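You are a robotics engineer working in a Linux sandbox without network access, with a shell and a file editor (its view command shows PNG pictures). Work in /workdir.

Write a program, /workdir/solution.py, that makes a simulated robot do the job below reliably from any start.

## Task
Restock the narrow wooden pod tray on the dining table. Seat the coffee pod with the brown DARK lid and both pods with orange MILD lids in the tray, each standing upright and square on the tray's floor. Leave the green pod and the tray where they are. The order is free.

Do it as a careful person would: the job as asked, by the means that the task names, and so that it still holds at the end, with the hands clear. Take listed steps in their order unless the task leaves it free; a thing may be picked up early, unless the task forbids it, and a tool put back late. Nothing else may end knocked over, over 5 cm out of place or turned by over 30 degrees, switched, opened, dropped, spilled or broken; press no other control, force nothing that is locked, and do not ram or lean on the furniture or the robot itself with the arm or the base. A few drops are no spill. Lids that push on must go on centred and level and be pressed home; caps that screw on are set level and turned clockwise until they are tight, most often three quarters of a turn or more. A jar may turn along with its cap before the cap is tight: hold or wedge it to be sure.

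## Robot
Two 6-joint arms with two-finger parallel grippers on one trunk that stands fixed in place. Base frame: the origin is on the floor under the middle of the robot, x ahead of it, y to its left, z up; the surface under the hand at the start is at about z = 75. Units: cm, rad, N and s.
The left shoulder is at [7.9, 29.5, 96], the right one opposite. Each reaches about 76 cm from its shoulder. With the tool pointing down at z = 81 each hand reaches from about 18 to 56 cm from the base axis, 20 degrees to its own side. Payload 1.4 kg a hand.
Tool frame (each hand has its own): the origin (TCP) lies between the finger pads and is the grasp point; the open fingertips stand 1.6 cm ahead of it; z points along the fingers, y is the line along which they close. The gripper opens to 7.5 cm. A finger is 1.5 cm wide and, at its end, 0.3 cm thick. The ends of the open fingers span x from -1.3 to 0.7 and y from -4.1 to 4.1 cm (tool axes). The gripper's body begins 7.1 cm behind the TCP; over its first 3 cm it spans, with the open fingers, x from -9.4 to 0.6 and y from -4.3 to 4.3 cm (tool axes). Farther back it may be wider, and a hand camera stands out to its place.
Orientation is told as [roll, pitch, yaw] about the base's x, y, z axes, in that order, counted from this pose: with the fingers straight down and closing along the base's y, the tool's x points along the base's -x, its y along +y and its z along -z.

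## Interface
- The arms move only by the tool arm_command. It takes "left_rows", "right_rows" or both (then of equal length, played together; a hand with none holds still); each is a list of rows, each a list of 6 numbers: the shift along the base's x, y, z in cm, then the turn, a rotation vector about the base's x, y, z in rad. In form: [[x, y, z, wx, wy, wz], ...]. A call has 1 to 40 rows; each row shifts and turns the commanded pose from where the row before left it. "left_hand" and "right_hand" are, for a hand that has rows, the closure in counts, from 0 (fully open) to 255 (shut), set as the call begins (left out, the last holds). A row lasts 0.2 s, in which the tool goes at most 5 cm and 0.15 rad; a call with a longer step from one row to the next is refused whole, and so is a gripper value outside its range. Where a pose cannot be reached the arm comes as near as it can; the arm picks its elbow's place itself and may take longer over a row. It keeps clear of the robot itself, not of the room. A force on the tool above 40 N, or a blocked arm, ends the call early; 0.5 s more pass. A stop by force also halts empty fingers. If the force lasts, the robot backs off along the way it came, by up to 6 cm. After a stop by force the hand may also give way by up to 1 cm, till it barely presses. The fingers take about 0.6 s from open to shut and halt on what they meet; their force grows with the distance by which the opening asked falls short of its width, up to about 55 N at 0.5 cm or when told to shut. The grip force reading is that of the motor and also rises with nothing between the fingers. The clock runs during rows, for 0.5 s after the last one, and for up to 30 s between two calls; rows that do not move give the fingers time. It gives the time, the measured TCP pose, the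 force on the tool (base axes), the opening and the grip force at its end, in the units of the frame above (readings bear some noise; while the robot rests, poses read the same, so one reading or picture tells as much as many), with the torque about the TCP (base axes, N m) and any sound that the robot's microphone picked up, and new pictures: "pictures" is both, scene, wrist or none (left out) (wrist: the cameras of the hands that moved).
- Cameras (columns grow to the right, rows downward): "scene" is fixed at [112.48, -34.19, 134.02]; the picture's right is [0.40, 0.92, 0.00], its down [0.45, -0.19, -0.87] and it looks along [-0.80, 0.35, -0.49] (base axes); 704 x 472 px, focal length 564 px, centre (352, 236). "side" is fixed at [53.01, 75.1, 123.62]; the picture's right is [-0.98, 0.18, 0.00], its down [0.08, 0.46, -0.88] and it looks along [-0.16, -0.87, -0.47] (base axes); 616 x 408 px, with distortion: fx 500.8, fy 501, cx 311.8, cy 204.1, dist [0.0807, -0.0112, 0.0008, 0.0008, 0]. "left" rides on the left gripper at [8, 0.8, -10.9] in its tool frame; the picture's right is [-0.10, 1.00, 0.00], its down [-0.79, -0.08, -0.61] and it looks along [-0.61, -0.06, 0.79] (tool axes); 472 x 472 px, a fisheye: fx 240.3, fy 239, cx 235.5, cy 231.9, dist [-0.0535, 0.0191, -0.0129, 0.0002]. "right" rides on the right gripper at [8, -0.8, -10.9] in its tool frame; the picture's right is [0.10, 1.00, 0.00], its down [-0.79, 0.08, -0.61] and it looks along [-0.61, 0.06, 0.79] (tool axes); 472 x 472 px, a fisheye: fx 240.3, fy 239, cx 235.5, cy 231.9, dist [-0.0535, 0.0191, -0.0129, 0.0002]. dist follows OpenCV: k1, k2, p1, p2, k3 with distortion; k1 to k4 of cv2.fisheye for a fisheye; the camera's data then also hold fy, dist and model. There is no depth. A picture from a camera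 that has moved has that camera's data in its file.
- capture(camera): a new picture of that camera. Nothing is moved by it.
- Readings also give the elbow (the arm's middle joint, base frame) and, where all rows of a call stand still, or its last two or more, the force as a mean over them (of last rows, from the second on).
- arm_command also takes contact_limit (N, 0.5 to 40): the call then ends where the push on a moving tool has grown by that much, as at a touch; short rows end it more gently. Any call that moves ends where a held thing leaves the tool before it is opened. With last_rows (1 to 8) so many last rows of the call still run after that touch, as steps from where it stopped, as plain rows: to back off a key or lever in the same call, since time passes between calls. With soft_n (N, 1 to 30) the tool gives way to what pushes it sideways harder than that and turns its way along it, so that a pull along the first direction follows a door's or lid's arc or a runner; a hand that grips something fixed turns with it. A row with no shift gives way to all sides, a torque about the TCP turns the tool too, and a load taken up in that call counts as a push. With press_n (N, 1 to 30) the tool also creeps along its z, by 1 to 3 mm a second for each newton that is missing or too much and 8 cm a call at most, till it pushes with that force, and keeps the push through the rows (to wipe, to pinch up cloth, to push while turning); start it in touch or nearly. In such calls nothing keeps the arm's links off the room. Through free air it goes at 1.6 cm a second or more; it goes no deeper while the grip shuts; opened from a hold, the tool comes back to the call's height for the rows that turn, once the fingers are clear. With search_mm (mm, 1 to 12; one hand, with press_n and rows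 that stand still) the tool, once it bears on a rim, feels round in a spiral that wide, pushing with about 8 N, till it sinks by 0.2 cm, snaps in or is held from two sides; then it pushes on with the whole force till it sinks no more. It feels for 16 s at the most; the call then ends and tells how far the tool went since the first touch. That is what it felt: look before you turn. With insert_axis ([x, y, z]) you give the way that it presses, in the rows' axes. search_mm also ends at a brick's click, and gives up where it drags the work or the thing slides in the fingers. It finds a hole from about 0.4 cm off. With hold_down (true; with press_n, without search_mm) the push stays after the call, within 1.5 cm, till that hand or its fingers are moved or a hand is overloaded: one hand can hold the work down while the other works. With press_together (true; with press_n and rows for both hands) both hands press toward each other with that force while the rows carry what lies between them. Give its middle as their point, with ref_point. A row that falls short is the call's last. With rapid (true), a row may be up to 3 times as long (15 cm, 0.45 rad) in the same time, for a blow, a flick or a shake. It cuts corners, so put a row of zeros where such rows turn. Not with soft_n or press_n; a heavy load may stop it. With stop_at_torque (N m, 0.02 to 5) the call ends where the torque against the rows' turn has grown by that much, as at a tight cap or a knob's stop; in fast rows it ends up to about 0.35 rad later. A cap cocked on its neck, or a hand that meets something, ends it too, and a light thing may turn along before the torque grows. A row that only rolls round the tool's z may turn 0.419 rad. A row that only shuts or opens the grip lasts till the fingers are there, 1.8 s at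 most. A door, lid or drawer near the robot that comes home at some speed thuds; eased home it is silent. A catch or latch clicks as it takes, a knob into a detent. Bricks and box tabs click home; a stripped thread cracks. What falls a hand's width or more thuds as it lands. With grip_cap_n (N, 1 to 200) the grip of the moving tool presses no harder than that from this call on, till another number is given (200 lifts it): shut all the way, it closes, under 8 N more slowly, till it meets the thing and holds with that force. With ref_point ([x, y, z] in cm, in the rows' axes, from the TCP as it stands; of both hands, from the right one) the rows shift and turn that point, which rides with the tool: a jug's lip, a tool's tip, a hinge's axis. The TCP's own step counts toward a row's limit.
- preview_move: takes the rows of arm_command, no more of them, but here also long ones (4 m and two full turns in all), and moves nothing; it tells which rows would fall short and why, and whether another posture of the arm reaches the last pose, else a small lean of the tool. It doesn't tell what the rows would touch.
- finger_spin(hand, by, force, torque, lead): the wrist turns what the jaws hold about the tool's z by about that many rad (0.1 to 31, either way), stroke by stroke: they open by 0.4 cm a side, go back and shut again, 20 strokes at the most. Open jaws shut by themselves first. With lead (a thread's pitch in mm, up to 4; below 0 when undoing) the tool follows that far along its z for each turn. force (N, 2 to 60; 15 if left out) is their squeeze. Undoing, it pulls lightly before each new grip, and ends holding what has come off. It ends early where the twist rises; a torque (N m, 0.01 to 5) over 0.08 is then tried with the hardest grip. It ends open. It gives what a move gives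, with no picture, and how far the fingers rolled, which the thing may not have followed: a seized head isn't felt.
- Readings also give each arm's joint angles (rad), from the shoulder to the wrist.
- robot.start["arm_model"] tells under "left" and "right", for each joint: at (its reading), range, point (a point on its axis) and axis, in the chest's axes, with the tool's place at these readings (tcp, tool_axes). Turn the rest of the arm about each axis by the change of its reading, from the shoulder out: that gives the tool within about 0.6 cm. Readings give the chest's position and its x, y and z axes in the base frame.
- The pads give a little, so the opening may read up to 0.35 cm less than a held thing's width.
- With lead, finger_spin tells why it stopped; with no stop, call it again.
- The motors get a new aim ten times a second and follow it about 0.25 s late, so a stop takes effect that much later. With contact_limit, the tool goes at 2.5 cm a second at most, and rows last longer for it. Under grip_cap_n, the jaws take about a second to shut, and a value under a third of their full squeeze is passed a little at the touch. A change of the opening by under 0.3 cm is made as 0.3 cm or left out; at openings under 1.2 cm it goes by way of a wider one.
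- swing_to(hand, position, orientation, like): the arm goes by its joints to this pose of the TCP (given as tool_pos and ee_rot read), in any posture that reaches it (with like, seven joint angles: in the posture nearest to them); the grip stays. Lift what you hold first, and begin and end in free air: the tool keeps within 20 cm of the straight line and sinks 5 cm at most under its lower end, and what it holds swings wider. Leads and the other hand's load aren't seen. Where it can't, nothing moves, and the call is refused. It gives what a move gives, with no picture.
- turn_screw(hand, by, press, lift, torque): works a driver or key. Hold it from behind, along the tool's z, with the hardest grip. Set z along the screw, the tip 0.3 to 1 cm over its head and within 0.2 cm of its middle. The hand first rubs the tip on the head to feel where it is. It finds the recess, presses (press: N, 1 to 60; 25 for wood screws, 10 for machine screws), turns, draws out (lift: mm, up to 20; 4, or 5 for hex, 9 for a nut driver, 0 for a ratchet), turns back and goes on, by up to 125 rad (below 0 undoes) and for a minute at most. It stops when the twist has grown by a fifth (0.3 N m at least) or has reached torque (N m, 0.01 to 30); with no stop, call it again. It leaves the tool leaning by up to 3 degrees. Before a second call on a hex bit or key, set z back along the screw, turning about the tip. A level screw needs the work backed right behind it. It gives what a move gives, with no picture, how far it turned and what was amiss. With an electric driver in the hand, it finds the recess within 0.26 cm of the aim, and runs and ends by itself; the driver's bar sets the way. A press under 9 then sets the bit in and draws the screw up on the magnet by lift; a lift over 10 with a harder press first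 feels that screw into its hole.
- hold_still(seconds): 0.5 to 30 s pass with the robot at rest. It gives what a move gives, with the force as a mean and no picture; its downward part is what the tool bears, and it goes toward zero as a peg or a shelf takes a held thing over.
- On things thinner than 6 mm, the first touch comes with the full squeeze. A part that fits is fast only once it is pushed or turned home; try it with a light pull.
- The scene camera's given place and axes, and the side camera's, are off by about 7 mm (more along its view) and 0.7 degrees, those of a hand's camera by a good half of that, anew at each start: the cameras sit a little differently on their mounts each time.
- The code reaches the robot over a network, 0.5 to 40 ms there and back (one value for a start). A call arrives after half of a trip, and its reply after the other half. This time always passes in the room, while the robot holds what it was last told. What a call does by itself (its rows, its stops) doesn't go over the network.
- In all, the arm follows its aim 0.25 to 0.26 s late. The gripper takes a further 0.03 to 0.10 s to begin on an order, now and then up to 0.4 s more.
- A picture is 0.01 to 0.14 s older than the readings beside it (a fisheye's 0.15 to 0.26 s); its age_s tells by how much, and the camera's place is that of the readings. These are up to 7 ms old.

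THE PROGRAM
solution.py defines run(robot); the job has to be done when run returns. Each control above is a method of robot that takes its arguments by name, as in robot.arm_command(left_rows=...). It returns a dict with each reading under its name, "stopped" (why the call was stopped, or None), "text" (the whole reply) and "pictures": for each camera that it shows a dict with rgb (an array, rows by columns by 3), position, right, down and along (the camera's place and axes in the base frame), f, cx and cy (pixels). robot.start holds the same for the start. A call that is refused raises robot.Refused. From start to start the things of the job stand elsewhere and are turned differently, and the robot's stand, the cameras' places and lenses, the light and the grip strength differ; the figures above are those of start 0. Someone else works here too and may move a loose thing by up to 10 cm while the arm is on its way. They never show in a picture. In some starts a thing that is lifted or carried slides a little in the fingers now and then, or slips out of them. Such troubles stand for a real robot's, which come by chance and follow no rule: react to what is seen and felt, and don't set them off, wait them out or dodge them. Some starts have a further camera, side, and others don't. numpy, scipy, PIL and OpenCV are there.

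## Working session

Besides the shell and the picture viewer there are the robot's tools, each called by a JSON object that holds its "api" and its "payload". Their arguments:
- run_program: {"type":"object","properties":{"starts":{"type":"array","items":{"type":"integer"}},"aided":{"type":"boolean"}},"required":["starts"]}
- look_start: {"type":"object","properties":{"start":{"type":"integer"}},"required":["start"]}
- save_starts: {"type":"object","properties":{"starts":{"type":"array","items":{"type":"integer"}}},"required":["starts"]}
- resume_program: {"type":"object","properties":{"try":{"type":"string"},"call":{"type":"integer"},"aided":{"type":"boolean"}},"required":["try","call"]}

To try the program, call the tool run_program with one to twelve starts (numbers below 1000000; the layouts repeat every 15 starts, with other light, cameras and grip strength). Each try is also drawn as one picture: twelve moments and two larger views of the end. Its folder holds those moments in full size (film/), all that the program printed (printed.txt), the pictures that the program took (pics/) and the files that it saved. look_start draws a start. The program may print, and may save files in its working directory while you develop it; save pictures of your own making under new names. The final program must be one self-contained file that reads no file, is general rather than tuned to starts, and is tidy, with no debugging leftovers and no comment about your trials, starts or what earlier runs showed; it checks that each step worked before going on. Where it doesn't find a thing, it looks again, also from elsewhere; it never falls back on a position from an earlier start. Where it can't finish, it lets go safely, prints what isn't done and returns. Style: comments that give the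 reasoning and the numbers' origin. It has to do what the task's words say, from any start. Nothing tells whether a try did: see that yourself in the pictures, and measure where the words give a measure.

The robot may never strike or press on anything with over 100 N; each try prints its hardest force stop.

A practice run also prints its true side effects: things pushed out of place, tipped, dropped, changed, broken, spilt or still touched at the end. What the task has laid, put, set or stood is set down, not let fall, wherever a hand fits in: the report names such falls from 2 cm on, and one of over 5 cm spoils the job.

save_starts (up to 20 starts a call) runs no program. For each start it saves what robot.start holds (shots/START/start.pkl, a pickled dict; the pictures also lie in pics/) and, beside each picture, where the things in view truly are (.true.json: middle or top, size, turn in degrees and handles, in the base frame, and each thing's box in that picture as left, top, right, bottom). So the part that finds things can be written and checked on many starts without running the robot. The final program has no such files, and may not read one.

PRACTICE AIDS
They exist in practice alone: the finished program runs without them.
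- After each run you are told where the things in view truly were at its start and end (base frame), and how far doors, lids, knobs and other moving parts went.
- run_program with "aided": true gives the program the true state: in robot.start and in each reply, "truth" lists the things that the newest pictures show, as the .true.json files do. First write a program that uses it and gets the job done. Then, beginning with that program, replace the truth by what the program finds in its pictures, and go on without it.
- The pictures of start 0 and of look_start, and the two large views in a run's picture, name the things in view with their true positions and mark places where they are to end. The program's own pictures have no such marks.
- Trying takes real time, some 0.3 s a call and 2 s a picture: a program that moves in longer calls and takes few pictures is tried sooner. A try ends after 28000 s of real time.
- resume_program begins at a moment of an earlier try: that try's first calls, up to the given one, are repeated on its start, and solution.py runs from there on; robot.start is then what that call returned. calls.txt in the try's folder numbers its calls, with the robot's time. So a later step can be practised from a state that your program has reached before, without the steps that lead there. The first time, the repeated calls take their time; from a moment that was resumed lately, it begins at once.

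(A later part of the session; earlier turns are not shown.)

```bash
cd /workdir; sed -n 880,1200p dev/sol.py
```

```text
        self.tilt = np.arctan2(self.axes[:, 2] @ heading(self.yaw), -self.axes[2, 2])

    def finger_corners(self):
        corners = np.vstack([FINGER_EDGE, FINGER_BASE]) + [0, self.width / 2, 0]
        return [self.position + (corners * [1, s, 1]) @ self.axes.T for s in (1, -1)]

    def calibrate(self, picture):
        """Find where the camera truly sits on the hand, from how it sees the fingers."""
        view = View(picture, self)
        view.fix = view.expected = view.doubt = np.zeros(3)
        fingers = Fingers(self)
        fit(view, [fingers], (1.2, 0.8, 0.5, 0.3, 0.15, 0.15), np.zeros_like(view.hidden))
        if fingers.support() > 0.7:
            self.camera_origin = self.camera_origin + fingers.local(view.origin)
            self.camera_axes = fingers.axes.T @ view.axes
            self.calibrated = True

    def settle(self):
        """Wait till the arm rests. It swings on after a move, and a picture is up to 0.26 s old."""
        for _ in range(4):
            if self.resting:
                break
            position, axes = self.position, self.axes
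            self.read(self.robot.hold_still(seconds=0.5))
            self.resting = np.abs(self.position - position).max() < 0.1 and np.abs(self.axes - axes).max() < 0.005

    def view(self):
        """A new picture from this hand's camera."""
        self.settle()
        picture = self.robot.capture(camera=self.name)["pictures"][self.name]
        if not self.calibrated and self.load is None:
            self.calibrate(picture)
        return View(picture, self)

    def command(self, rows, **options):
        self.parked = self.resting = False
        rows = np.array(rows, float).tolist()
        for first in range(0, len(rows), 40):
            reply = self.robot.arm_command(**{self.name + "_rows": rows[first:first + 40]}, **options)
            self.read(reply)
            if reply["stopped"]:
                raise Setback(f"the {self.name} arm was stopped ({reply['stopped']})")

    def go(self, position, yaw, tilt, step):
        """Move straight there, at most step cm a row. The yaw runs the way that the wrist's range allows."""
        shift, yaw, tilt = position - self.position, yaw - self.yaw, tilt - self.tilt
        # The soft joints overshoot at a sudden stop, so the speed rises and falls as a sine.
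        count = int(np.pi / 2 * max(np.linalg.norm(shift) / step, np.hypot(yaw, tilt) / 0.11)) + 1
        done = (1 - np.cos(np.linspace(0, np.pi, count + 1))) / 2
        axes = tool_axes(self.yaw + done * yaw, self.tilt + done * tilt)
        turns = Rotation.from_matrix(axes[1:] @ axes[:-1].transpose(0, 2, 1)).as_rotvec()
        # The jaws' own small slant is taken out along the way.
        turns += np.clip(Rotation.from_matrix(axes[0] @ self.axes.T).as_rotvec() / count, -0.02, 0.02)
        self.command([*np.c_[np.diff(done)[:, None] * shift, turns], STILL])

    def shift(self, by, step):
        count = int(np.linalg.norm(by) / step) + 1
        self.command([(*by / count, 0, 0, 0)] * count + [STILL])

    def clear_z(self):
        """CLEAR_Z, as this arm reads it."""
        return CLEAR_Z - (0.0 if self.fix is None else self.fix[2])

    def rise(self):
        """Go straight up till the hand, and what it holds, clear every pod."""
        for _ in range(2):
            if self.position[2] < self.clear_z() - 1.2:
                # Friction keeps back about 1 cm.
                self.shift((self.clear_z() - self.position[2] + 1.0) * UP, 2.0)

    def set_opening(self, width):
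        self.command([STILL] * 3, **{self.name + "_hand": round(255 * (1 - width / OPEN_WIDTH))},
                     grip_cap_n=GRIP_FORCE)

    def release(self):
        self.load = None
        self.set_opening(RELEASE_WIDTH)

    def visit(self, x, y, z, yaw, tilt):
        """Go to a pose that is given for the left hand, or to its mirror image."""
        self.rise()
        side = SIDE[self.name]
        self.go(np.array([x, y * side, z]), yaw * side, tilt, 4.0)

    def park(self):
        if not self.parked:
            self.visit(*PARK)
            self.parked = True

    def grips_pod(self):
        """The rim is 4.6 cm wide, the cup's middle 3.9, and the pads give up to 0.35 cm."""
        return 3.3 < self.width < 5.0

    def held_pod(self, view):
        """Where this view shows the held pod to be, which may have slid in the fingers."""
        if not self.grips_pod():
            raise Setback("the pod slipped out")
        # Any lower, and the tray's wall may hide its foot.
        if self.carried(view).bottom() > TABLE_Z + TRAY_SIZE[2] + 0.5:
            self.load = self.find_load(view)
        return self.carried(view)

    def find_load(self, view):
        """Fit the held pod in the tool's frame, in which the camera stands still."""
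        view, load = copy.copy(view), self.load
        view.origin, view.axes = self.camera_origin, self.camera_axes
        view.fix = view.expected = view.doubt = np.zeros(3)
        best = (0.7, load)      # a right fit scores 1 to 2; with none, the pod is taken to be as it was
        # The pads let it slide downward, or swing about the jaws' line, and little else.
        for drop, swing in itertools.product((0, 0.9, -0.9), (0, 0.3, -0.3)):
            pod = WholePod(load.origin - drop * self.axes[2], "warm", turn([0, swing, 0]) @ load.axes,
                           (0.3, 0.08, 0.4, 0.02, 0.08, 0.02))
            fit(view, [pod], (0.8, 0.5, 0.3, 0.2, 0.15), view.fingers)
            moved = np.linalg.norm([pod.origin - load.origin, pod.foot() - load.foot()], axis=1).sum()
            score = pod.support() + match(view, pod, 0.1)[0] - 0.15 * min(moved, 1)
            best = max(best, (score, pod), key=lambda pair: pair[0])
            if best[0] > 1.5:
                break
        return best[1]

    def carried(self, view):
        """The held pod, by this view's correction as it stands."""
        position, axes = view.corrected(self.position, self.axes)
        return Pod(position + axes @ self.load.origin, "warm", axes @ self.load.axes)


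# --------------------------------------------------------------- the planning

# The tool's poses that are tried for each grip and set-down. A far place is only
# reached with the fingers leaning outward; past these tilts the hand meets the table.
YAWS, TILTS = np.radians(np.arange(-150, 151, 7.5)), np.radians(np.arange(-40, 56, 5))
POSE_YAW, POSE_TILT = (grid.ravel() for grid in np.meshgrid(YAWS, TILTS))
POSES = tool_axes(POSE_YAW, POSE_TILT)
SLOTS = np.linspace(-7.8, 7.8, 11)      # along the tray; the last leaves 1.6 cm to its end
SPACING = 5.6                           # the least between two pods' middles: 1 cm of air
HOLDS = np.radians(np.arange(-180, 180, 2.5))   # ways to hold a pod: the tilt at which it is then upright
HOVER = 10.0                            # a grip begins this far above its place

# grip and put are (yaw, tilt); seats tells whether the goal is in the tray.
Move = namedtuple("Move", "cost name pod goal grip put seats", defaults=[True])


def joint_margin(name, position, axes):
    """How far the arm is from its limits at these poses, in rad or in tenths of the cm of stretch.

    The lengths and ranges are those of robot.start["arm_model"]: a swing about the
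    vertical, shoulder, elbow and wrist in one plane, then a lean and a roll.
    """
    wrist = position - 16.63 * axes[..., 2] - 4.4 * axes[..., 0] - [6, 30 * SIDE[name], 96]
    swing = np.arctan2(wrist[..., 1], wrist[..., 0])
    rest = turn(-swing[..., None] * UP) @ axes @ TOOL_DOWN
    pitch, roll = np.arctan2(rest[..., 0, 2], rest[..., 2, 2]), np.arctan2(rest[..., 1, 0], rest[..., 1, 1])
    lean = np.arcsin(np.clip(rest[..., 1, 2], -1, 1))
    out = np.hypot(wrist[..., 0], wrist[..., 1]) - 2 + 7.4 * np.sin(pitch)
    up = wrist[..., 2] + 7.4 * np.cos(pitch)
    span, upper, fore = np.hypot(out, up), 26.4, 25.22
    shoulder = (np.pi / 2 - np.arctan2(up, out)
                - np.arccos(np.clip((upper ** 2 + span ** 2 - fore ** 2) / (2 * upper * span), -1, 1)))
    elbow = np.pi + 0.24 - np.arccos(np.clip((upper ** 2 + fore ** 2 - span ** 2) / (2 * upper * fore), -1, 1))
    return np.min([(upper + fore - span) / 10, shoulder + 1.53, 3.05 - elbow,
                   1.53 - abs(pitch + np.pi - shoulder - elbow), 1.53 - abs(lean), 2.05 - abs(roll)], 0)


def hand_balls(width):
    """The hand at this opening as balls (x, y, z, radius) in the tool's frame."""
    balls = []
    for z in np.arange(1.6, -7.2, -0.87):       # the fingers widen and thicken toward the body
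        back = np.interp(-z, [-1.6, 1, 3, 5, 5.7], [-1.1, -2.3, -3.8, -6, -8.5])
        thick = np.interp(-z, [-1.6, 5.7], [0.35, 2.3])
        balls += [(x, s * (width / 2 + y), z, 0) for x in np.linspace(back, 0.7, int(2 + (0.7 - back) / 1.3))
                  for s in (1, -1) for y in (0, thick)]
    balls += [(x, y, z, 0) for x in (-9.4, -4.4, 0.6) for y in (-4.3, -2, 0, 2, 4.3) for z in (-7.1, -10.1)]
    balls += [(x, 0, -11.7, 1) for x in (0, 2, 4, 6)] + [(8.7, 0, -11.8, 2.3)]      # the camera on its arm
    return np.array(balls + [(-4.4, 0, -12, 3), (-8.5, 0, -16.6, 4)])               # the motor, the wrist


def box_gap(points, half):
    """How far these points are from a box round the origin; below 0 inside it."""
    beyond = np.abs(points) - half
    return np.linalg.norm(np.maximum(beyond, 0), axis=-1) + np.minimum(beyond.max(-1), 0)


def lean_cost(angle, parts=1):
    """The cost of a lean, or of one of its equal parts.

    A pod that is let go leaning rocks upright from up to 35 degrees. Half of that is allowed.
    """
    angle = parts * ((angle + np.pi) % (2 * np.pi) - np.pi)
    return np.where(np.abs(angle) < 0.3, 60 * angle ** 2 / parts, np.inf)


def hold_of(pod, yaw, tilt):
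    """The tool's tilt at which this pod is upright, if it is gripped with this yaw and tilt."""
    axis = pod.axes[:, 2]
    return tilt + np.arctan2(heading(yaw) @ axis, axis[2])


class Planner:
    """Chooses the order of the pods, their places, the hands and the tool's poses.

    The costs are rough weights: about 1 for a gap of 1.5 cm to something, or for
    a pose 2 cm from the end of the arm's reach.
    """

    def __init__(self, scene, loose, spots, failures):
        self.scene, self.loose, self.spots, self.failures, self.memo = scene, loose, spots, failures, {}
        self.balls = {False: hand_balls(OPEN_WIDTH), True: hand_balls(RELEASE_WIDTH)}
        self.held = {}      # a pod that is in the hand: its hold

    def remembered(self, method, *arguments):
        key = (method.__name__, *arguments)
        if key not in self.memo:
            self.memo[key] = method(*arguments)
        return self.memo[key]

    def reach_costs(self, name, site):
        """For each pose at this pod: how awkward it is for the arm."""
        position = grip_place(site, POSES)
        margin = np.minimum(joint_margin(name, position, POSES),
                            joint_margin(name, position + HOVER * UP, POSES) + 0.1)
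        outward = np.arctan2(site.origin[1] - 30 * SIDE[name], site.origin[0] - 6)
        cost = 15 * np.maximum(0.25 - margin, 0) + 0.6 * (POSE_YAW - outward) ** 2 + 3 * (POSE_TILT - 0.2) ** 2
        for holder, place, yaw, tilt in self.failures:      # try another way than one that failed here
            if holder == name and apart(place, site.origin) < 4.0:
                cost += 4 * np.exp(-((POSE_YAW - yaw) ** 2 + (POSE_TILT - tilt) ** 2) / 0.25 ** 2)
        return np.where(margin > 0.04, cost, np.inf)

    def gaps(self, site, putting, other):
        """For each pose at this pod: the hand's gap to another pod, or (None) to all else."""
        usable = np.isfinite(np.minimum(*(self.remembered(self.reach_costs, name, site) for name in SIDE)))
        balls = self.balls[putting]
        points = grip_place(site, POSES[usable])[:, None] + np.einsum("nij,kj->nki", POSES[usable], balls[:, :3])
        slack = np.where(balls[:, 2] < -8, 1.0, 0.0)     # far from the fingers, errors of tilt count
        if other is not None:
            local = other.local(points) + POD_HEIGHT / 2 * UP
            gap = box_gap(np.stack([np.hypot(local[..., 0], local[..., 1]), local[..., 2]], -1),
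                          [POD_RADIUS, POD_HEIGHT / 2]) - slack
        else:
            # Heights are known better than places, so a third of the gap will do above the table.
            table = 3 * (points[..., 2] - balls[:, 3] - TABLE_Z - 0.1 - 0.6 * slack) + balls[:, 3]
            beam = box_gap(points - [5, 0, 81.5], [10.5, 44, 4]) - 0.5     # the robot's own
            gap = np.minimum(table, beam)
            tray = self.scene.tray
            if tray is not None:
                wall = box_gap(tray.local(points) - TRAY_SIZE[2] / 2 * UP, TRAY_SIZE / 2) - slack
                fingertips = putting & (balls[:, 2] > -3)       # GRIP keeps these above the wall
                gap = np.minimum(gap, np.where(fingertips, np.inf, wall))
        gaps = np.zeros(len(POSES))
        gaps[usable] = (gap - balls[:, 3]).min(-1)
        return gaps

    def best_poses(self, name, site, putting, others):
        """For each of the HOLDS: the cost of the best pose at this pod, and which it is."""
        if site in self.held:
            return lean_cost(self.held[site] - HOLDS, 2), np.zeros(len(HOLDS), int)
        gap = np.min([self.remembered(self.gaps, site, putting, other) for other in (None, *others)], 0)
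        askew = np.arcsin(np.clip(POSES[:, :, 1] @ site.axes[:, 2], -1, 1))
        cost = (self.remembered(self.reach_costs, name, site) + lean_cost(askew)
                + np.where(gap > 0, np.maximum(2.5 - gap, 0) ** 2, np.inf))
        if putting:
            cost += sum(0.5 * max(7.2 - apart(site.origin, other.middle()), 0) ** 2 for other in others)
        cost = cost[:, None] + lean_cost(hold_of(site, POSE_YAW, POSE_TILT)[:, None] - HOLDS, 2)
        return cost.min(0), cost.argmin(0)

    def choices(self, name, site, putting, others):
        # No part of the hand is farther than 20 cm from the TCP.
        near = frozenset(other for other in others if apart(other.origin, site.origin) < 20)
        return self.remembered(self.best_poses, name, site, putting, near)

    def direct(self, pod, goal, others, names=SIDE):
        """The best move that takes this pod to the goal in one grip."""
        moves = []
        for name in names:
            grip_cost, grips = self.choices(name, pod, False, others)
            put_cost, puts = self.choices(name, goal, True, others)
            k = np.argmin(grip_cost + put_cost)
            moves.append(Move(grip_cost[k] + put_cost[k] + 0.01 * apart(pod.origin, goal.origin), name, pod, goal,
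                              *((POSE_YAW[pose], POSE_TILT[pose]) for pose in (grips[k], puts[k]))))
        return min(moves, key=lambda move: move.cost)

    def relayed(self, pod, goal, others, names=SIDE):
        """A stand-in for two moves, with a halt on the table between them."""
        grip = min(self.choices(name, pod, False, others)[0].min() for name in names)
        put = min(self.choices(name, goal, True, others)[0].min() for name in SIDE)
        return Move(15 + grip + put, None, pod, goal, None, None)

    def halt(self, pod, goal, others, names):
        """The best move to a free spot on the table, with a view to the move from there to the goal.

        One grip turns a pod by a quarter turn at most, and only if the wrist can swing
        that way. So a fallen pod may first have to be laid down in another direction.
        """
        best, tray = (np.inf, None), self.scene.tray
        spots = [spot for spot in self.spots if all(apart(spot, other.middle()) > 9 for other in others)
                 and box_gap(tray.local(spot)[:2], TRAY_SIZE[:2] / 2) > 6]
        for axes, spot in itertools.product([RESTS[0], *RESTS[2::2]], spots):
            laid = resting(spot, axes)
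            cost = 30 * laid.fallen()       # dearer than any fair way to stand it up
            if cost < best[0]:
                move = self.direct(pod, laid, others, names)
                cost += move.cost
            if cost < best[0]:
                cost += min(self.direct(laid, goal, others).cost, 30)
            if cost < best[0]:
                best = (cost, move._replace(seats=False))
        return best[1]

    def next_move(self, first=None, names=SIDE):
        """The first move of the best plan for all loose pods (None if there is none).

        first and names hold it to one pod and one hand.
        """
        scene = self.scene
        loose = [pod for pod in self.loose if pod is not first] + ([first] if first is not None else [])
        staying = [pod for pod in scene.pods if pod not in loose]
        if scene.tray is None or not loose:
            return None
        slots = [Pod(scene.tray.world(np.array([x, 0, TRAY_FLOOR + POD_HEIGHT])), "warm") for x in SLOTS]
        best = (np.inf, None, None)
        for order in itertools.permutations(loose):
            if first not in (None, order[0]):
```

```bash
cd /workdir; sed -n 1200,1540p dev/sol.py
```

```text
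            if first not in (None, order[0]):
                continue
            for goals in itertools.permutations(slots, len(order)):
                around = [[*staying, *order[n + 1:], *goals[:n]] for n in range(len(order))]
                if any(apart(goal.origin, other.middle()) < SPACING
                       for goal, others in zip(goals, around) for other in others):
                    continue
                moves = [min((way(pod, goal, others, names if pod is order[0] else SIDE)
                              for way in (self.direct, self.relayed)), key=lambda move: move.cost)
                         for pod, goal, others in zip(order, goals, around)]
                # A later pod that is out of reach must not hold up the others.
                cost = moves[0].cost + sum(min(move.cost, 100) for move in moves[1:])
                if cost < best[0]:
                    best = (cost, moves[0], around[0])
        _, move, others = best
        return move if move is None or move.name is not None else self.halt(move.pod, move.goal, others, names)


# -------------------------------------------------------------------- the job

# Further places for a hand's camera (x, y, z, yaw, tilt; mirrored on the right).
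LOOKOUTS = ((42.0, 14.0, 98.0, -0.5, 0.1), (34.0, 22.0, 98.0, 0.0, -0.1), (48.0, 36.0, 98.0, -0.9, 0.1))
# A descent halts at these heights, and goes to each only if it is no farther off
# sideways than this. Fingertips pass a rim, and a foot the tray's wall, at about
# 2 cm, with 1.4 and 1.3 cm to spare; the way down takes up the error as well.
LEVELS = ((9.0, np.inf), (6.0, 2.0), (3.2, 1.5), (1.4, 0.9), (0.0, 0.7))


def descend(hand, pose, way_left, sideways, deeper):
    """Steer the hand down to a place, by way_left(): the shift still to go, as seen now.

    It may end off by so much sideways, and by so much too deep.
    """
    lag = np.zeros(3)
    for halts in range(14):
        way = way_left()
        height, off = -way[2], np.hypot(way[0], way[1])
        # Friction makes the last millimetres a matter of luck, so don't insist for ever.
        ease = 0.05 * max(halts - 6, 0)
        if -deeper - ease < height < 0.35 + ease and off < sideways + ease:
            return
        # Go down about half of the height at a time: a stretched arm may overshoot by 2 cm.
        level = min([z for z, allowed in LEVELS if off < allowed and z > 0.45 * height - 1.2], default=LEVELS[0][0])
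        aim = hand.position + way + level * UP
        hand.go(aim, *pose, 0.5 + level / 4)
        # Below the lids, more lag than friction gives means that the hand bears on something.
        lag = lag + aim - hand.position if level < POD_HEIGHT else np.zeros(3)
        if lag[2] < -3.2 or np.hypot(lag[0], lag[1]) > 1.8:
            hand.shift(-lag, 1.0)
            raise Setback(f"the {hand.name} hand met something on its way down")
    raise Setback(f"the {hand.name} hand did not settle at its place")


def touch_down(hand, way_left):
    """Lower the held pod till it stands, then take the push off, lest the hand sink as it opens."""
    push = 0.0
    while push < 3.2:
        before = hand.position[2]
        hand.shift(-0.45 * UP, 0.25)
        sunk = before - hand.position[2]
        push += 0.45 - sunk
        # A hand that stalls may only be taking up friction, so the view has to agree.
        # On the tray's wall, the pod would be 1.5 cm too high.
        way = way_left()
        if way[2] > 2.0:
            break
        if sunk < 0.2 and -way[2] < (0.45 if push < 1.5 else 1.0):
            hand.shift(max(push, 0.1) * UP, 0.5)
            return way
    hand.shift(max(push, 0.1) * UP, 0.5)
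    raise Setback("the pod did not come to stand")


class Job:
    def __init__(self, robot):
        self.robot = robot
        self.hands = {name: Hand(robot, name) for name in SIDE}
        self.scene = Scene(None, [])
        self.bareness = np.zeros((len(SPOTS), 1))
        self.seats = []         # where pods were set down, from the tray's middle
        self.upset = False      # a pod may have fallen over
        self.setbacks = 0       # in a row
        self.failures = []      # the hand, its place, yaw and tilt at each setback

    def wanted(self):
        """How many pods of each colour there are, other than in a hand."""
        return {**WANTED, "warm": WANTED["warm"] - sum(hand.load is not None for hand in self.hands.values())}

    def seated(self):
        """The pods that stand in the tray where a hand has set one down. One that fell in is set anew."""
        tray = self.scene.tray
        return [pod for pod in self.scene.coloured("warm")
                if tray is not None and tray.holds(pod.origin) and not pod.fallen()
                and any(apart(pod.origin, tray.origin + seat) < 2.5 for seat in self.seats)]

    def loose(self):
        return [pod for pod in self.scene.coloured("warm") if pod not in self.seated()]

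    def planner(self):
        bare = self.bareness.min(1) > 2         # the vote of one fair view
        return Planner(self.scene, self.loose(), SPOTS[bare], self.failures)

    def survey(self):
        """Map the table anew. Where something is missing, clear the view and look from elsewhere.

        Gives True if it came to looking from everywhere.
        """
        def fixed_views():
            return [View(self.robot.capture(camera=name)["pictures"][name])
                    for name in ("scene", "side") if name in self.robot.start["pictures"]]

        def rounds():
            hands = list(self.hands.values())
            yield fixed_views() + [hand.view() for hand in hands]
            moved = [hand for hand in hands if not hand.parked]
            for hand in moved:
                hand.park()
            if moved:
                yield fixed_views() + [hand.view() for hand in moved]
            for hand in hands:
                for lookout in LOOKOUTS:
                    hand.visit(*lookout)
                    # A parked arm may have stood in a fixed camera's way.
                    yield [hand.view()] + (fixed_views() if lookout is LOOKOUTS[0] else [])
                hand.park()

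        scenes, count = [], self.wanted()["warm"]
        thorough = self.upset or self.setbacks > 1
        for done, views in enumerate(rounds()):
            scenes += [look(view) for view in views]
            self.bareness = self.bareness + sum(map(bareness, views))
            self.scene = merge(scenes, self.wanted())
            # The green pod only has to be avoided, so it is not sought for long.
            if (not thorough and self.scene.tray is not None and len(self.scene.coloured("warm")) == count
                    and (self.scene.coloured("green") or done >= 3)):
                return False
        # A fixed camera counts once: with its picture that shows the most.
        best = {tuple(scene.view.origin): scene for scene in sorted(scenes, key=lambda scene: -scene.view.hidden.sum())}
        self.scene = with_fallen(self.scene, list(best.values()), count)
        self.upset = any(pod.fallen() for pod in self.scene.pods)
        return True

    def refresh(self, view):
        """Bring the map up to date from one close view, and give what that view shows."""
        seen = look(view, self.scene)
        for thing in self.scene.pods + ([self.scene.tray] if self.scene.tray is not None else []):
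            thing.weight = 2.0      # less than any clear sighting, more than a far or grazing one
        self.scene = merge([seen, self.scene], self.wanted())
        return seen

    def approach(self, move):
        """Bring the hand over the pod. Gives the move, the view and the pod as they prove from there."""
        hand = self.hands[move.name]
        for other in self.hands.values():
            if other is not hand:
                other.park()
        hand.rise()
        for _ in range(3):
            hand.go(grip_place(move.pod, tool_axes(*move.grip)) + HOVER * UP, *move.grip, 4.0)
            view = hand.view()
            pod = self.refresh(view).nearest(move.pod, 4.5)
            mapped = pod and self.scene.nearest(pod, 3.0)
            if mapped not in self.loose():
                raise Setback("the pod is not where it was")
            earlier, move = move, self.planner().next_move(mapped, [hand.name])
            if move is None:
                raise Setback("seen from close by, the pod cannot be taken this way")
            if np.abs(np.subtract(move.grip, earlier.grip)).max() < 0.3:
                return move, view, pod
        raise Setback("the looks at the pod do not agree")

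    def pick(self, move):
        move, view, pod = self.approach(move)
        hand = self.hands[move.name]
        pod = WholePod(pod.origin, "warm", pod.axes, pod.doubt)

        def unknown(view):
            hidden, eye = view.fingers.copy(), view.eye()
            for other in self.scene.pods:
                if other is not move.pod and apart(other.middle(), eye) < apart(pod.middle(), eye):
                    view.hide(other.corners(0.2), hidden)
            return hidden

        tracker = Tracker(view, pod, (pod.doubt > 0) * [0.4, 0.4, 0.02, 0.01, 0.01, 0.03], unknown(view))

        def way_left():
            before, view = pod.origin, hand.view()
            view.fix = tracker.view.fix
            tracker.update(view, unknown(view))
            # Without its lid in sight, a good part of a pod's outline is too faint to find.
            if pod.belied(0.35 if pod.fallen() else 0.5) or apart(pod.origin, before) > 2.0:
                raise Setback("the pod has moved")
            position, axes = view.corrected(hand.position, hand.axes)
            return grip_place(pod, axes) - position

        descend(hand, move.grip, way_left, sideways=0.35, deeper=0.3)
        hand.fix, hand.taken_at = tracker.view.fix, (hand.position, *move.grip)
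        # The fingers centre the pod between them.
        position, axes = tracker.view.corrected(hand.position, hand.axes)
        load = Pod((pod.origin - position) @ axes * [1, 0, 1], "warm", axes.T @ pod.axes)
        self.scene.pods.remove(move.pod)
        hand.set_opening(0.0)
        if not hand.grips_pod():
            self.upset = True
            raise Setback("the grip missed the pod")
        hand.load = load

    def plan_put(self, hand, view):
        """The move that sets down the held pod."""
        pod, planner = hand.carried(view), self.planner()
        planner.held[pod] = hold_of(pod, hand.yaw, hand.tilt)
        move = planner.next_move(pod, [hand.name])
        if move is None:
            raise Setback("there is no place in reach for the held pod")
        return move

    def carry(self, hand):
        """Bring the held pod near its place. Gives the move, and what the hand sees there.

        The tray may have been moved and the pod may have slid, so the place is
        chosen again after each look, till a look bears the last choice out.
        """
        view = hand.view()
        hand.held_pod(view)
        move = self.plan_put(hand, view)
        for misses in range(4):
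            # A hand that leans far looks past the place under it, so it stands back to look.
            back = 14 * max(move.put[1] - 0.35, 0) + 3 * misses
            stand = grip_place(move.goal, tool_axes(*move.put)) - back * heading(move.put[0])
            hand.go(np.r_[stand[:2], hand.clear_z()], *move.put, 2.5)
            view = hand.view()
            view.hide(hand.held_pod(view).corners(0.4))
            seen = self.refresh(view)
            earlier, move = move, self.plan_put(hand, view)
            if (apart(move.goal.origin, earlier.goal.origin) < 3.5 and (seen.tray is not None or not move.seats)
                    and np.abs(np.subtract(move.put, earlier.put)).max() < 0.3):
                return move, seen
        self.survey()
        raise Setback("the place for the pod is not in sight")

    def put(self, hand):
        move, seen = self.carry(hand)
        tray = seen.tray

        def unknown(view):
            for other in self.scene.pods:
                view.hide(other.corners(0.5))
            return view.hidden

        if move.seats:
            # The place is kept in the tray's own frame, on its middle line.
            slot = np.array([(move.goal.origin - self.scene.tray.origin) @ tray.axes[:, 0], 0, TRAY_FLOOR])
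            tray.doubt[:2] = 1.0
            tracker = Tracker(seen.view, tray, (0.15, 0.15, 0, 0, 0, 0.01), unknown(seen.view))

        def way_left():
            view = hand.view()
            view.fix = view.expected = tracker.view.fix if move.seats else seen.view.fix
            view.hide(hand.held_pod(view).corners(0.4))
            if move.seats:
                tracker.update(view, unknown(view))
                if tray.belied(0.5):
                    raise Setback("the tray has moved")
            pod = hand.carried(view)
            way = tray.world(slot) - pod.foot() if move.seats else grip_place(move.goal, hand.axes) - hand.position
            return np.r_[way[:2], move.goal.bottom() - pod.bottom()]

        # Sideways corrections end just above the floor, where they drag nothing.
        descend(hand, move.put, lambda: way_left() + 0.6 * UP, sideways=0.45, deeper=0.9)
        way = touch_down(hand, way_left)
        if np.hypot(way[0], way[1]) > 1.1:      # the foot has 1.35 cm to the wall
            raise Setback("the pod came down off its place")
        self.upset |= move.goal.fallen()
        if move.seats:
            self.seats.append(move.goal.origin - self.scene.tray.origin)
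        hand.release()

    def put_back(self, hand):
        """Set the held pod down where and as it was taken."""
        position, *pose = hand.taken_at
        hand.go(np.r_[position[:2], hand.clear_z()], *pose, 2.5)
        descend(hand, pose, lambda: position - hand.position, sideways=0.8, deeper=0.5)
        hand.release()

    def clear_hands(self):
        """Empty hands open, and all go up into free air."""
        for hand in self.hands.values():
            if hand.load is not None and not hand.grips_pod():
                hand.load, self.upset = None, True
            if hand.load is None and hand.width < RELEASE_WIDTH - 0.3:
                hand.release()
            hand.rise()
            if hand.load is None and hand.width < OPEN_WIDTH - 0.3:
                hand.set_opening(OPEN_WIDTH)

    def step(self, giving_up):
        """Do what is next. Gives False when there is nothing more that can be done."""
        self.clear_hands()
        for hand in self.hands.values():
            if hand.load is not None:
                # After three tries, a new grip is likelier to help than a fourth.
                (self.put_back if giving_up or self.setbacks > 2 else self.put)(hand)
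                return True
        searched = self.survey()
        move = None if giving_up else self.planner().next_move()
        if move is not None:
            self.pick(move)
            return True
        # The last word is with a look from clear hands, and with a full search if a pod is left.
        busy = [hand for hand in self.hands.values() if not hand.parked]
        for hand in busy:
            hand.park()
        self.upset = not searched and len(self.seated()) < WANTED["warm"]
        return bool(busy) or self.upset

    def run(self):
        for hand in self.hands.values():
            hand.park()
        # The job takes eight steps if all goes well; a fallen pod adds up to seven.
        giving_up = False
        for count in range(32):
            giving_up |= count >= 27 or self.setbacks > 7
            try:
                if not self.step(giving_up):
                    break
                self.setbacks = 0
            except (Setback, self.robot.Refused) as setback:
                print("Setback:", setback)
                self.setbacks += 1
                self.failures += [(hand.name, hand.position, hand.yaw, hand.tilt)
                                  for hand in self.hands.values() if not hand.parked]
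        seated = len(self.seated())
        print("Done: all three pods stand in the tray." if seated == WANTED["warm"] else
              f"Not done: {seated} of the three pods were seen standing in the tray.")


def run(robot):
    Job(robot).run()
```

{"api": "run_program", "payload": {"starts": [60,61,62,63,64,65,66,67,68,69,70,71]}}

```text
start 60: the program ran to its end; ended at 203 s after 177 calls; force stops 0; side effects: none; picture: runs/016_start60/film.png
truly, at the start (base frame, cm): dark coffee pod middle [39.2, -18.3, 77.3], turned -20.0 degrees; pod tray top [44.9, 2.5, 75.5], turned -26.0 degrees; mild coffee pod middle [41.5, 21.5, 77.3], turned -37.0 degrees; mild coffee pod middle [62.9, 27.3, 77.3], turned 20.0 degrees; pod tray middle [44.9, 2.5, 76.0], turned -26.0 degrees
truly, at the end (base frame, cm): dark coffee pod middle [38.0, 6.1, 77.8], turned 10.0 degrees; pod tray top [44.9, 2.5, 75.5], turned -26.0 degrees; mild coffee pod middle [44.8, 2.6, 77.8], turned -60.0 degrees; mild coffee pod middle [52.2, -1.1, 77.8], turned -17.0 degrees; decaf coffee pod middle [60.0, -11.8, 77.3], turned 90.0 degrees; pod tray middle [44.9, 2.5, 76.0], turned -26.0 degrees
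Done: all three pods stand in the tray.

start 61: the program ran to its end; ended at 195 s after 164 calls; force stops 0; side effects: none; picture: runs/016_start61/film.png
truly, at the start (base frame, cm): dark coffee pod middle [35.0, -27.9, 77.3], turned 159.0 degrees; pod tray top [44.7, 2.8, 75.5], turned -83.0 degrees; mild coffee pod middle [35.3, 16.8, 77.3], turned 88.0 degrees; mild coffee pod middle [55.7, 13.4, 77.3], turned -61.0 degrees; decaf coffee pod middle [46.7, -18.0, 77.3], turned 90.0 degrees; pod tray middle [44.7, 2.8, 76.0], turned -83.0 degrees
truly, at the end (base frame, cm): dark coffee pod middle [45.9, -5.0, 77.8], turned -179.0 degrees; pod tray top [44.7, 2.8, 75.5], turned -83.0 degrees; mild coffee pod middle [43.7, 10.4, 77.8], turned 81.0 degrees; mild coffee pod middle [44.9, 2.6, 77.8], turned -91.0 degrees; decaf coffee pod middle [46.7, -18.0, 77.3], turned 90.0 degrees; pod tray middle [44.7, 2.8, 76.0], turned -83.0 degrees
Done: all three pods stand in the tray.

start 62: the program ran to its end; ended at 192 s after 171 calls; force stops 0; side effects: none; picture: runs/016_start62/film.png
truly, at the start (base frame, cm): dark coffee pod middle [46.1, -19.3, 77.3], turned -151.0 degrees; pod tray top [49.7, -5.0, 75.5], turned -171.0 degrees; mild coffee pod middle [44.8, 8.6, 77.3], turned -21.0 degrees; mild coffee pod middle [61.1, 8.1, 77.3], turned -127.0 degrees; pod tray middle [49.7, -5.0, 76.0], turned -171.0 degrees
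truly, at the end (base frame, cm): dark coffee pod middle [58.0, -3.4, 77.8], turned -129.0 degrees; pod tray top [49.7, -5.0, 75.5], turned -171.0 degrees; mild coffee pod middle [42.0, -6.5, 77.8], turned -36.0 degrees; mild coffee pod middle [49.9, -5.6, 77.8], turned -127.0 degrees; decaf coffee pod middle [60.0, -23.6, 77.3], turned 90.0 degrees; pod tray middle [49.7, -5.0, 76.0], turned -171.0 degrees
Done: all three pods stand in the tray.

start 63: the program ran to its end; ended at 199 s after 169 calls; force stops 0; side effects: none; picture: runs/016_start63/film.png
truly, at the start (base frame, cm): dark coffee pod middle [32.2, -23.2, 77.3], turned -86.0 degrees; pod tray top [44.1, -2.2, 75.5], turned 157.0 degrees; mild coffee pod middle [42.3, 23.0, 77.3], turned 14.0 degrees; mild coffee pod middle [44.3, 9.7, 77.3], turned -85.0 degrees; pod tray middle [44.1, -2.2, 76.0], turned 157.0 degrees; decaf coffee pod middle [45.1, -18.0, 77.3], turned 90.0 degrees
truly, at the end (base frame, cm): dark coffee pod middle [51.7, -5.2, 77.8], turned -71.0 degrees; pod tray top [44.1, -2.2, 75.5], turned 157.0 degrees; mild coffee pod middle [36.7, 0.7, 77.8], turned -20.0 degrees; mild coffee pod middle [44.3, -2.0, 77.8], turned -92.0 degrees; decaf coffee pod middle [45.1, -18.0, 77.3], turned 90.0 degrees; pod tray middle [44.1, -2.2, 76.0], turned 157.0 degrees
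Done: all three pods stand in the tray.

start 64: the program ran to its end; ended at 202 s after 173 calls; force stops 0; side effects: none; picture: runs/016_start64/film.png
truly, at the start (base frame, cm): dark coffee pod middle [42.5, -18.0, 77.3], turned 16.0 degrees; pod tray top [40.3, -0.2, 75.5], turned -47.0 degrees; mild coffee pod middle [41.0, 21.7, 77.3], turned -178.0 degrees; mild coffee pod middle [61.6, 15.4, 77.3], turned -149.0 degrees; pod tray middle [40.3, -0.2, 76.0], turned -47.0 degrees; decaf coffee pod middle [55.0, -21.8, 77.3], turned 90.0 degrees
truly, at the end (base frame, cm): dark coffee pod middle [45.7, -5.8, 77.8], turned 32.0 degrees; pod tray top [40.3, -0.2, 75.5], turned -47.0 degrees; mild coffee pod middle [35.2, 5.4, 77.8], turned 162.0 degrees; mild coffee pod middle [40.3, -0.4, 77.8], turned -172.0 degrees; decaf coffee pod middle [55.0, -21.8, 77.3], turned 90.0 degrees; pod tray middle [40.3, -0.2, 76.0], turned -47.0 degrees
Done: all three pods stand in the tray.

start 65: the program ran to its end; ended at 202 s after 181 calls; force stops 0; side effects: none; picture: runs/016_start65/film.png
truly, at the start (base frame, cm): dark coffee pod middle [59.7, -31.8, 77.3], turned -43.0 degrees; pod tray top [49.3, -14.5, 75.5], turned 51.0 degrees; mild coffee pod middle [65.1, 13.1, 77.3], turned -134.0 degrees; mild coffee pod middle [65.6, 4.8, 77.3], turned 131.0 degrees; pod tray middle [49.3, -14.5, 76.0], turned 51.0 degrees
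truly, at the end (base frame, cm): dark coffee pod middle [49.6, -14.4, 77.8], turned -21.0 degrees; pod tray top [49.3, -14.5, 75.5], turned 51.0 degrees; mild coffee pod middle [54.2, -8.4, 77.8], turned -126.0 degrees; mild coffee pod middle [44.5, -20.8, 77.8], turned 101.0 degrees; pod tray middle [49.3, -14.5, 76.0], turned 51.0 degrees; decaf coffee pod middle [65.2, -23.0, 77.3], turned 90.0 degrees
Done: all three pods stand in the tray.

start 66: the program ran to its end; ended at 210 s after 182 calls; force stops 0; side effects: none; picture: runs/016_start66/film.png
truly, at the start (base frame, cm): dark coffee pod middle [25.7, -14.9, 77.3], turned -43.0 degrees; pod tray top [54.4, 5.9, 75.5], turned -96.0 degrees; mild coffee pod middle [36.1, 16.0, 77.3], turned -82.0 degrees; mild coffee pod middle [49.8, 34.8, 77.3], turned -49.0 degrees; decaf coffee pod middle [50.0, -11.5, 77.3], turned 90.0 degrees; pod tray middle [54.4, 5.9, 76.0], turned -96.0 degrees
truly, at the end (base frame, cm): dark coffee pod middle [53.8, -2.0, 77.8], turned -5.0 degrees; pod tray top [54.4, 5.9, 75.5], turned -96.0 degrees; mild coffee pod middle [54.5, 5.8, 77.8], turned -93.0 degrees; mild coffee pod middle [55.4, 13.8, 77.8], turned -71.0 degrees; decaf coffee pod middle [50.0, -11.5, 77.3], turned 90.0 degrees; pod tray middle [54.4, 5.9, 76.0], turned -96.0 degrees
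Setback: the pod has moved
Done: all three pods stand in the tray.

start 67: the program ran to its end; ended at 189 s after 174 calls; force stops 0; side effects: none; picture: runs/016_start67/film.png
truly, at the start (base frame, cm): dark coffee pod middle [42.8, -3.8, 77.3], turned -132.0 degrees; pod tray top [58.7, 15.0, 75.5], turned 94.0 degrees; mild coffee pod middle [33.4, 34.1, 77.3], turned -93.0 degrees; mild coffee pod middle [48.9, 17.9, 77.3], turned 47.0 degrees; pod tray middle [58.7, 15.0, 76.0], turned 94.0 degrees; decaf coffee pod middle [55.0, -7.6, 77.3], turned 90.0 degrees
truly, at the end (base frame, cm): dark coffee pod middle [59.6, 7.3, 77.8], turned -101.0 degrees; pod tray top [58.7, 15.0, 75.5], turned 94.0 degrees; mild coffee pod middle [57.9, 22.8, 77.8], turned -116.0 degrees; mild coffee pod middle [59.2, 15.1, 77.8], turned 16.0 degrees; pod tray middle [58.7, 15.0, 76.0], turned 94.0 degrees; decaf coffee pod middle [55.0, -7.6, 77.3], turned 90.0 degrees
Setback: the pod has moved
Done: all three pods stand in the tray.

start 68: the program ran to its end; ended at 216 s after 197 calls; force stops 0; side effects: none; picture: runs/016_start68/film.png
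truly, at the start (base frame, cm): dark coffee pod middle [55.0, -22.4, 77.3], turned -19.0 degrees; pod tray top [52.2, -3.6, 75.5], turned 162.0 degrees; mild coffee pod middle [62.1, 21.2, 77.3], turned 53.0 degrees; mild coffee pod middle [63.5, 9.5, 77.3], turned -103.0 degrees; pod tray middle [52.2, -3.6, 76.0], turned 162.0 degrees
truly, at the end (base frame, cm): dark coffee pod middle [59.9, -5.8, 77.8], turned -12.0 degrees; pod tray top [52.1, -3.7, 75.5], turned 162.0 degrees; mild coffee pod middle [52.3, -3.9, 77.8], turned 23.0 degrees; mild coffee pod middle [45.0, -1.6, 77.8], turned -120.0 degrees; decaf coffee pod middle [63.7, -18.0, 77.3], turned 90.0 degrees
Setback: the pod has moved
Done: all three pods stand in the tray.

start 69: the program ran to its end; ended at 192 s after 179 calls; force stops 0; side effects: none; picture: runs/016_start69/film.png
truly, at the start (base frame, cm): dark coffee pod middle [41.2, -26.7, 77.3], turned -87.0 degrees; pod tray top [59.6, -3.5, 75.5], turned 76.0 degrees; mild coffee pod middle [35.5, -4.2, 77.3], turned -168.0 degrees; mild coffee pod middle [47.5, 14.8, 77.3], turned -179.0 degrees; decaf coffee pod middle [55.0, -29.9, 77.3], turned 90.0 degrees; pod tray middle [59.6, -3.5, 76.0], turned 76.0 degrees
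truly, at the end (base frame, cm): dark coffee pod middle [58.0, -10.7, 77.8], turned -72.0 degrees; pod tray top [59.6, -3.5, 75.5], turned 76.0 degrees; mild coffee pod middle [59.8, -3.6, 77.8], turned -153.0 degrees; mild coffee pod middle [61.7, 4.1, 77.8], turned -179.0 degrees; decaf coffee pod middle [55.0, -29.9, 77.3], turned 90.0 degrees
Done: all three pods stand in the tray.

start 70: the program ran to its end; ended at 195 s after 171 calls; force stops 0; side effects: none; picture: runs/016_start70/film.png
truly, at the start (base frame, cm): dark coffee pod middle [37.3, -17.6, 77.3], turned 21.0 degrees; pod tray top [47.7, -9.1, 75.5], turned 180.0 degrees; mild coffee pod middle [48.4, 14.1, 77.3], turned 155.0 degrees; mild coffee pod middle [66.5, -3.1, 77.3], turned 59.0 degrees; pod tray middle [47.7, -9.1, 76.0], turned 180.0 degrees; decaf coffee pod middle [60.0, -26.5, 77.3], turned 90.0 degrees
truly, at the end (base frame, cm): dark coffee pod middle [47.7, -8.9, 77.8], turned -15.0 degrees; pod tray top [47.7, -9.1, 75.5], turned 180.0 degrees; mild coffee pod middle [40.2, -9.6, 77.8], turned 125.0 degrees; mild coffee pod middle [55.7, -9.2, 77.8], turned 40.0 degrees; decaf coffee pod middle [60.0, -26.5, 77.3], turned 90.0 degrees; pod tray middle [47.7, -9.1, 76.0], turned 180.0 degrees
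Done: all three pods stand in the tray.

start 71: the program ran to its end; ended at 222 s after 187 calls; force stops 0; side effects: none; picture: runs/016_start71/film.png
truly, at the start (base frame, cm): dark coffee pod middle [26.2, -33.0, 77.3], turned -50.0 degrees; pod tray top [38.9, -14.1, 75.5], turned 5.0 degrees; mild coffee pod middle [41.7, -2.4, 77.3], turned 20.0 degrees; mild coffee pod middle [55.5, 7.9, 77.3], turned 111.0 degrees; pod tray middle [38.9, -14.1, 76.0], turned 5.0 degrees; decaf coffee pod middle [50.0, -32.5, 77.3], turned 90.0 degrees
truly, at the end (base frame, cm): dark coffee pod middle [38.8, -14.0, 77.8], turned 18.0 degrees; pod tray top [38.9, -14.1, 75.5], turned 5.0 degrees; mild coffee pod middle [46.6, -13.4, 77.8], turned 1.0 degrees; mild coffee pod middle [31.3, -15.2, 77.8], turned 74.0 degrees; decaf coffee pod middle [50.0, -32.5, 77.3], turned 90.0 degrees; pod tray middle [38.9, -14.1, 76.0], turned 5.0 degrees
Done: all three pods stand in the tray.
```

```bash
cd /workdir; cp dev/sol.py dev/sol_016.py; ls runs/016_start60; cat dev/summ.py | head -40; ls runs/016_start60/film | head -20
```

```text
calls.txt
film
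film.png
pics
printed.txt
solution.py
import pickle, json, glob, numpy as np, cv2
ims=[]
for s in range(20):
    d=pickle.load(open(f'shots/{s}/start.pkl','rb'))
    th={}
    for f in glob.glob(f'shots/{s}/pics/*.true.json'):
        for t in json.load(open(f))['things']:
            key=(t['name'],tuple(t.get('centre',t.get('top'))))
            th[key]=t
    print(s,list(d['pictures']),d['left_tool_pos'],d['right_tool_pos'],d['chest position'], d['pictures']['scene']['position'],d['pictures']['scene']['f'],d['pictures']['scene']['rgb'].shape)
    for k,t in sorted(th.items()): print('    ',k,t['size'],t['yaw'])
    im=d['pictures']['scene']['rgb'][:,:,::-1].copy()
    im=cv2.resize(im,(528,354),interpolation=cv2.INTER_AREA)
    cv2.putText(im,str(s),(5,25),0,0.9,(0,255,255),2)
    ims.append(im)
cv2.imwrite('dev/m0.png',np.vstack([np.hstack(ims[i:i+3]) for i in range(0,9,3)]))
cv2.imwrite('dev/m1.png',np.vstack([np.hstack(ims[i:i+3]) for i in range(9,18,3)]))
00_0s.png
01_19s.png
02_41s.png
03_53s.png
04_70s.png
05_84s.png
06_101s.png
07_119s.png
08_142s.png
09_158s.png
10_187s.png
11_203s.png
```

View /workdir/runs/016_start68/film.png

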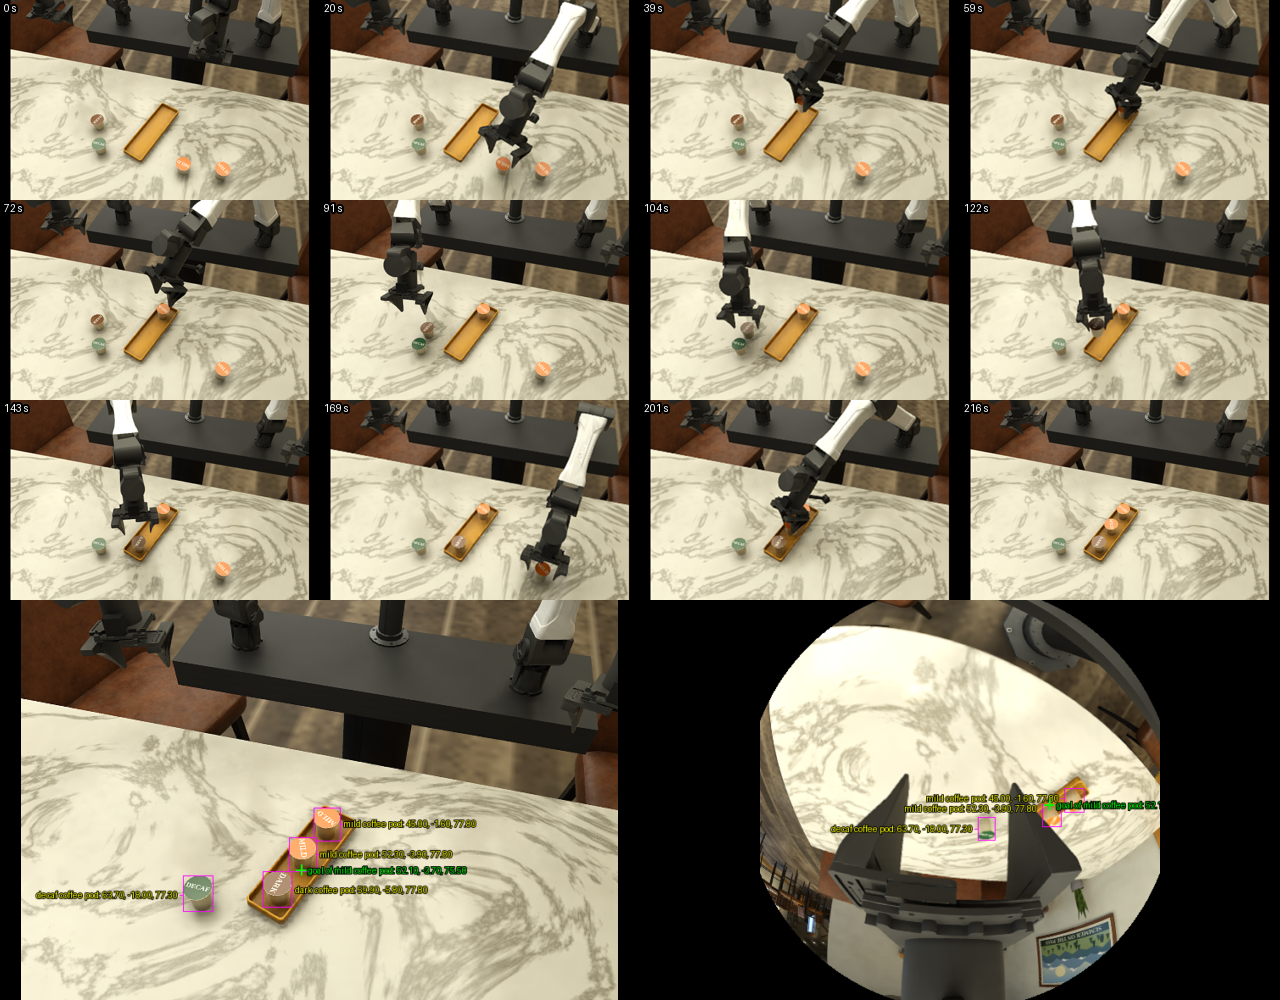

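```bash
cd /workdir; cat > dev/ends.py <<'E'
import sys, glob, cv2, numpy as np
ims=[]
for d in sorted(glob.glob(f'runs/{sys.argv[1]}_start*')):
    im=cv2.imread(d+'/film.png')[600:1000,20:620]
    im=cv2.resize(im,(450,300),interpolation=cv2.INTER_AREA)
    cv2.putText(im,d.split('start')[1],(5,25),0,0.9,(0,255,255),2); ims.append(im)
while len(ims)%3: ims.append(ims[0]*0)
cv2.imwrite('dev/m0.png',np.vstack([np.hstack(ims[i:i+3]) for i in range(0,len(ims),3)]))
E
python3 dev/ends.py 016
python3 - <<'E'
import numpy as np
R={60:((44.9,2.5,-26),[(38.0,6.1),(44.8,2.6),(52.2,-1.1)]),
61:((44.7,2.8,-83),[(45.9,-5.0),(43.7,10.4),(44.9,2.6)]),
62:((49.7,-5.0,-171),[(58,-3.4),(42,-6.5),(49.9,-5.6)]),
63:((44.1,-2.2,157),[(51.7,-5.2),(36.7,.7),(44.3,-2.0)]),
64:((40.3,-.2,-47),[(45.7,-5.8),(35.2,5.4),(40.3,-.4)]),
65:((49.3,-14.5,51),[(49.6,-14.4),(54.2,-8.4),(44.5,-20.8)]),
66:((54.4,5.9,-96),[(53.8,-2),(54.5,5.8),(55.4,13.8)]),
67:((58.7,15,94),[(59.6,7.3),(57.9,22.8),(59.2,15.1)]),
68:((52.1,-3.7,162),[(59.9,-5.8),(52.3,-3.9),(45,-1.6)]),
69:((59.6,-3.5,76),[(58,-10.7),(59.8,-3.6),(61.7,4.1)]),
70:((47.7,-9.1,180),[(47.7,-8.9),(40.2,-9.6),(55.7,-9.2)]),
71:((38.9,-14.1,5),[(38.8,-14),(46.6,-13.4),(31.3,-15.2)])}
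for s,((x,y,a),P) in R.items():
    a=np.radians(a);c,n=np.cos(a),np.sin(a)
    print(s,[(round((p-x)*c+(q-y)*n,1),round(-(p-x)*n+(q-y)*c,2)) for p,q in P])
E
```

```text
60 [(np.float64(-7.8), np.float64(0.21)), (np.float64(-0.1), np.float64(0.05)), (np.float64(8.1), np.float64(-0.04))]
61 [(np.float64(7.9), np.float64(0.24)), (np.float64(-7.7), np.float64(-0.07)), (np.float64(0.2), np.float64(0.17))]
62 [(np.float64(-8.4), np.float64(-0.28)), (np.float64(7.8), np.float64(0.28)), (np.float64(-0.1), np.float64(0.62))]
63 [(np.float64(-8.2), np.float64(-0.21)), (np.float64(7.9), np.float64(0.22)), (np.float64(-0.1), np.float64(-0.26))]
64 [(np.float64(7.8), np.float64(0.13)), (np.float64(-7.6), np.float64(0.09)), (np.float64(0.1), np.float64(-0.14))]
65 [(np.float64(0.3), np.float64(-0.17)), (np.float64(7.8), np.float64(0.03)), (np.float64(-7.9), np.float64(-0.23))]
66 [(np.float64(7.9), np.float64(0.23)), (np.float64(0.1), np.float64(0.11)), (np.float64(-8.0), np.float64(0.17))]
67 [(np.float64(-7.7), np.float64(-0.36)), (np.float64(7.8), np.float64(0.25)), (np.float64(0.1), np.float64(-0.51))]
68 [(np.float64(-8.1), np.float64(-0.41)), (np.float64(-0.3), np.float64(0.13)), (np.float64(7.4), np.float64(0.2))]
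69 [(np.float64(-7.4), np.float64(-0.19)), (np.float64(-0.0), np.float64(-0.22)), (np.float64(7.9), np.float64(-0.2))]
70 [(np.float64(0.0), np.float64(-0.2)), (np.float64(7.5), np.float64(0.5)), (np.float64(-8.0), np.float64(0.1))]
71 [(np.float64(-0.1), np.float64(0.11)), (np.float64(7.7), np.float64(0.03)), (np.float64(-7.7), np.float64(-0.43))]
```

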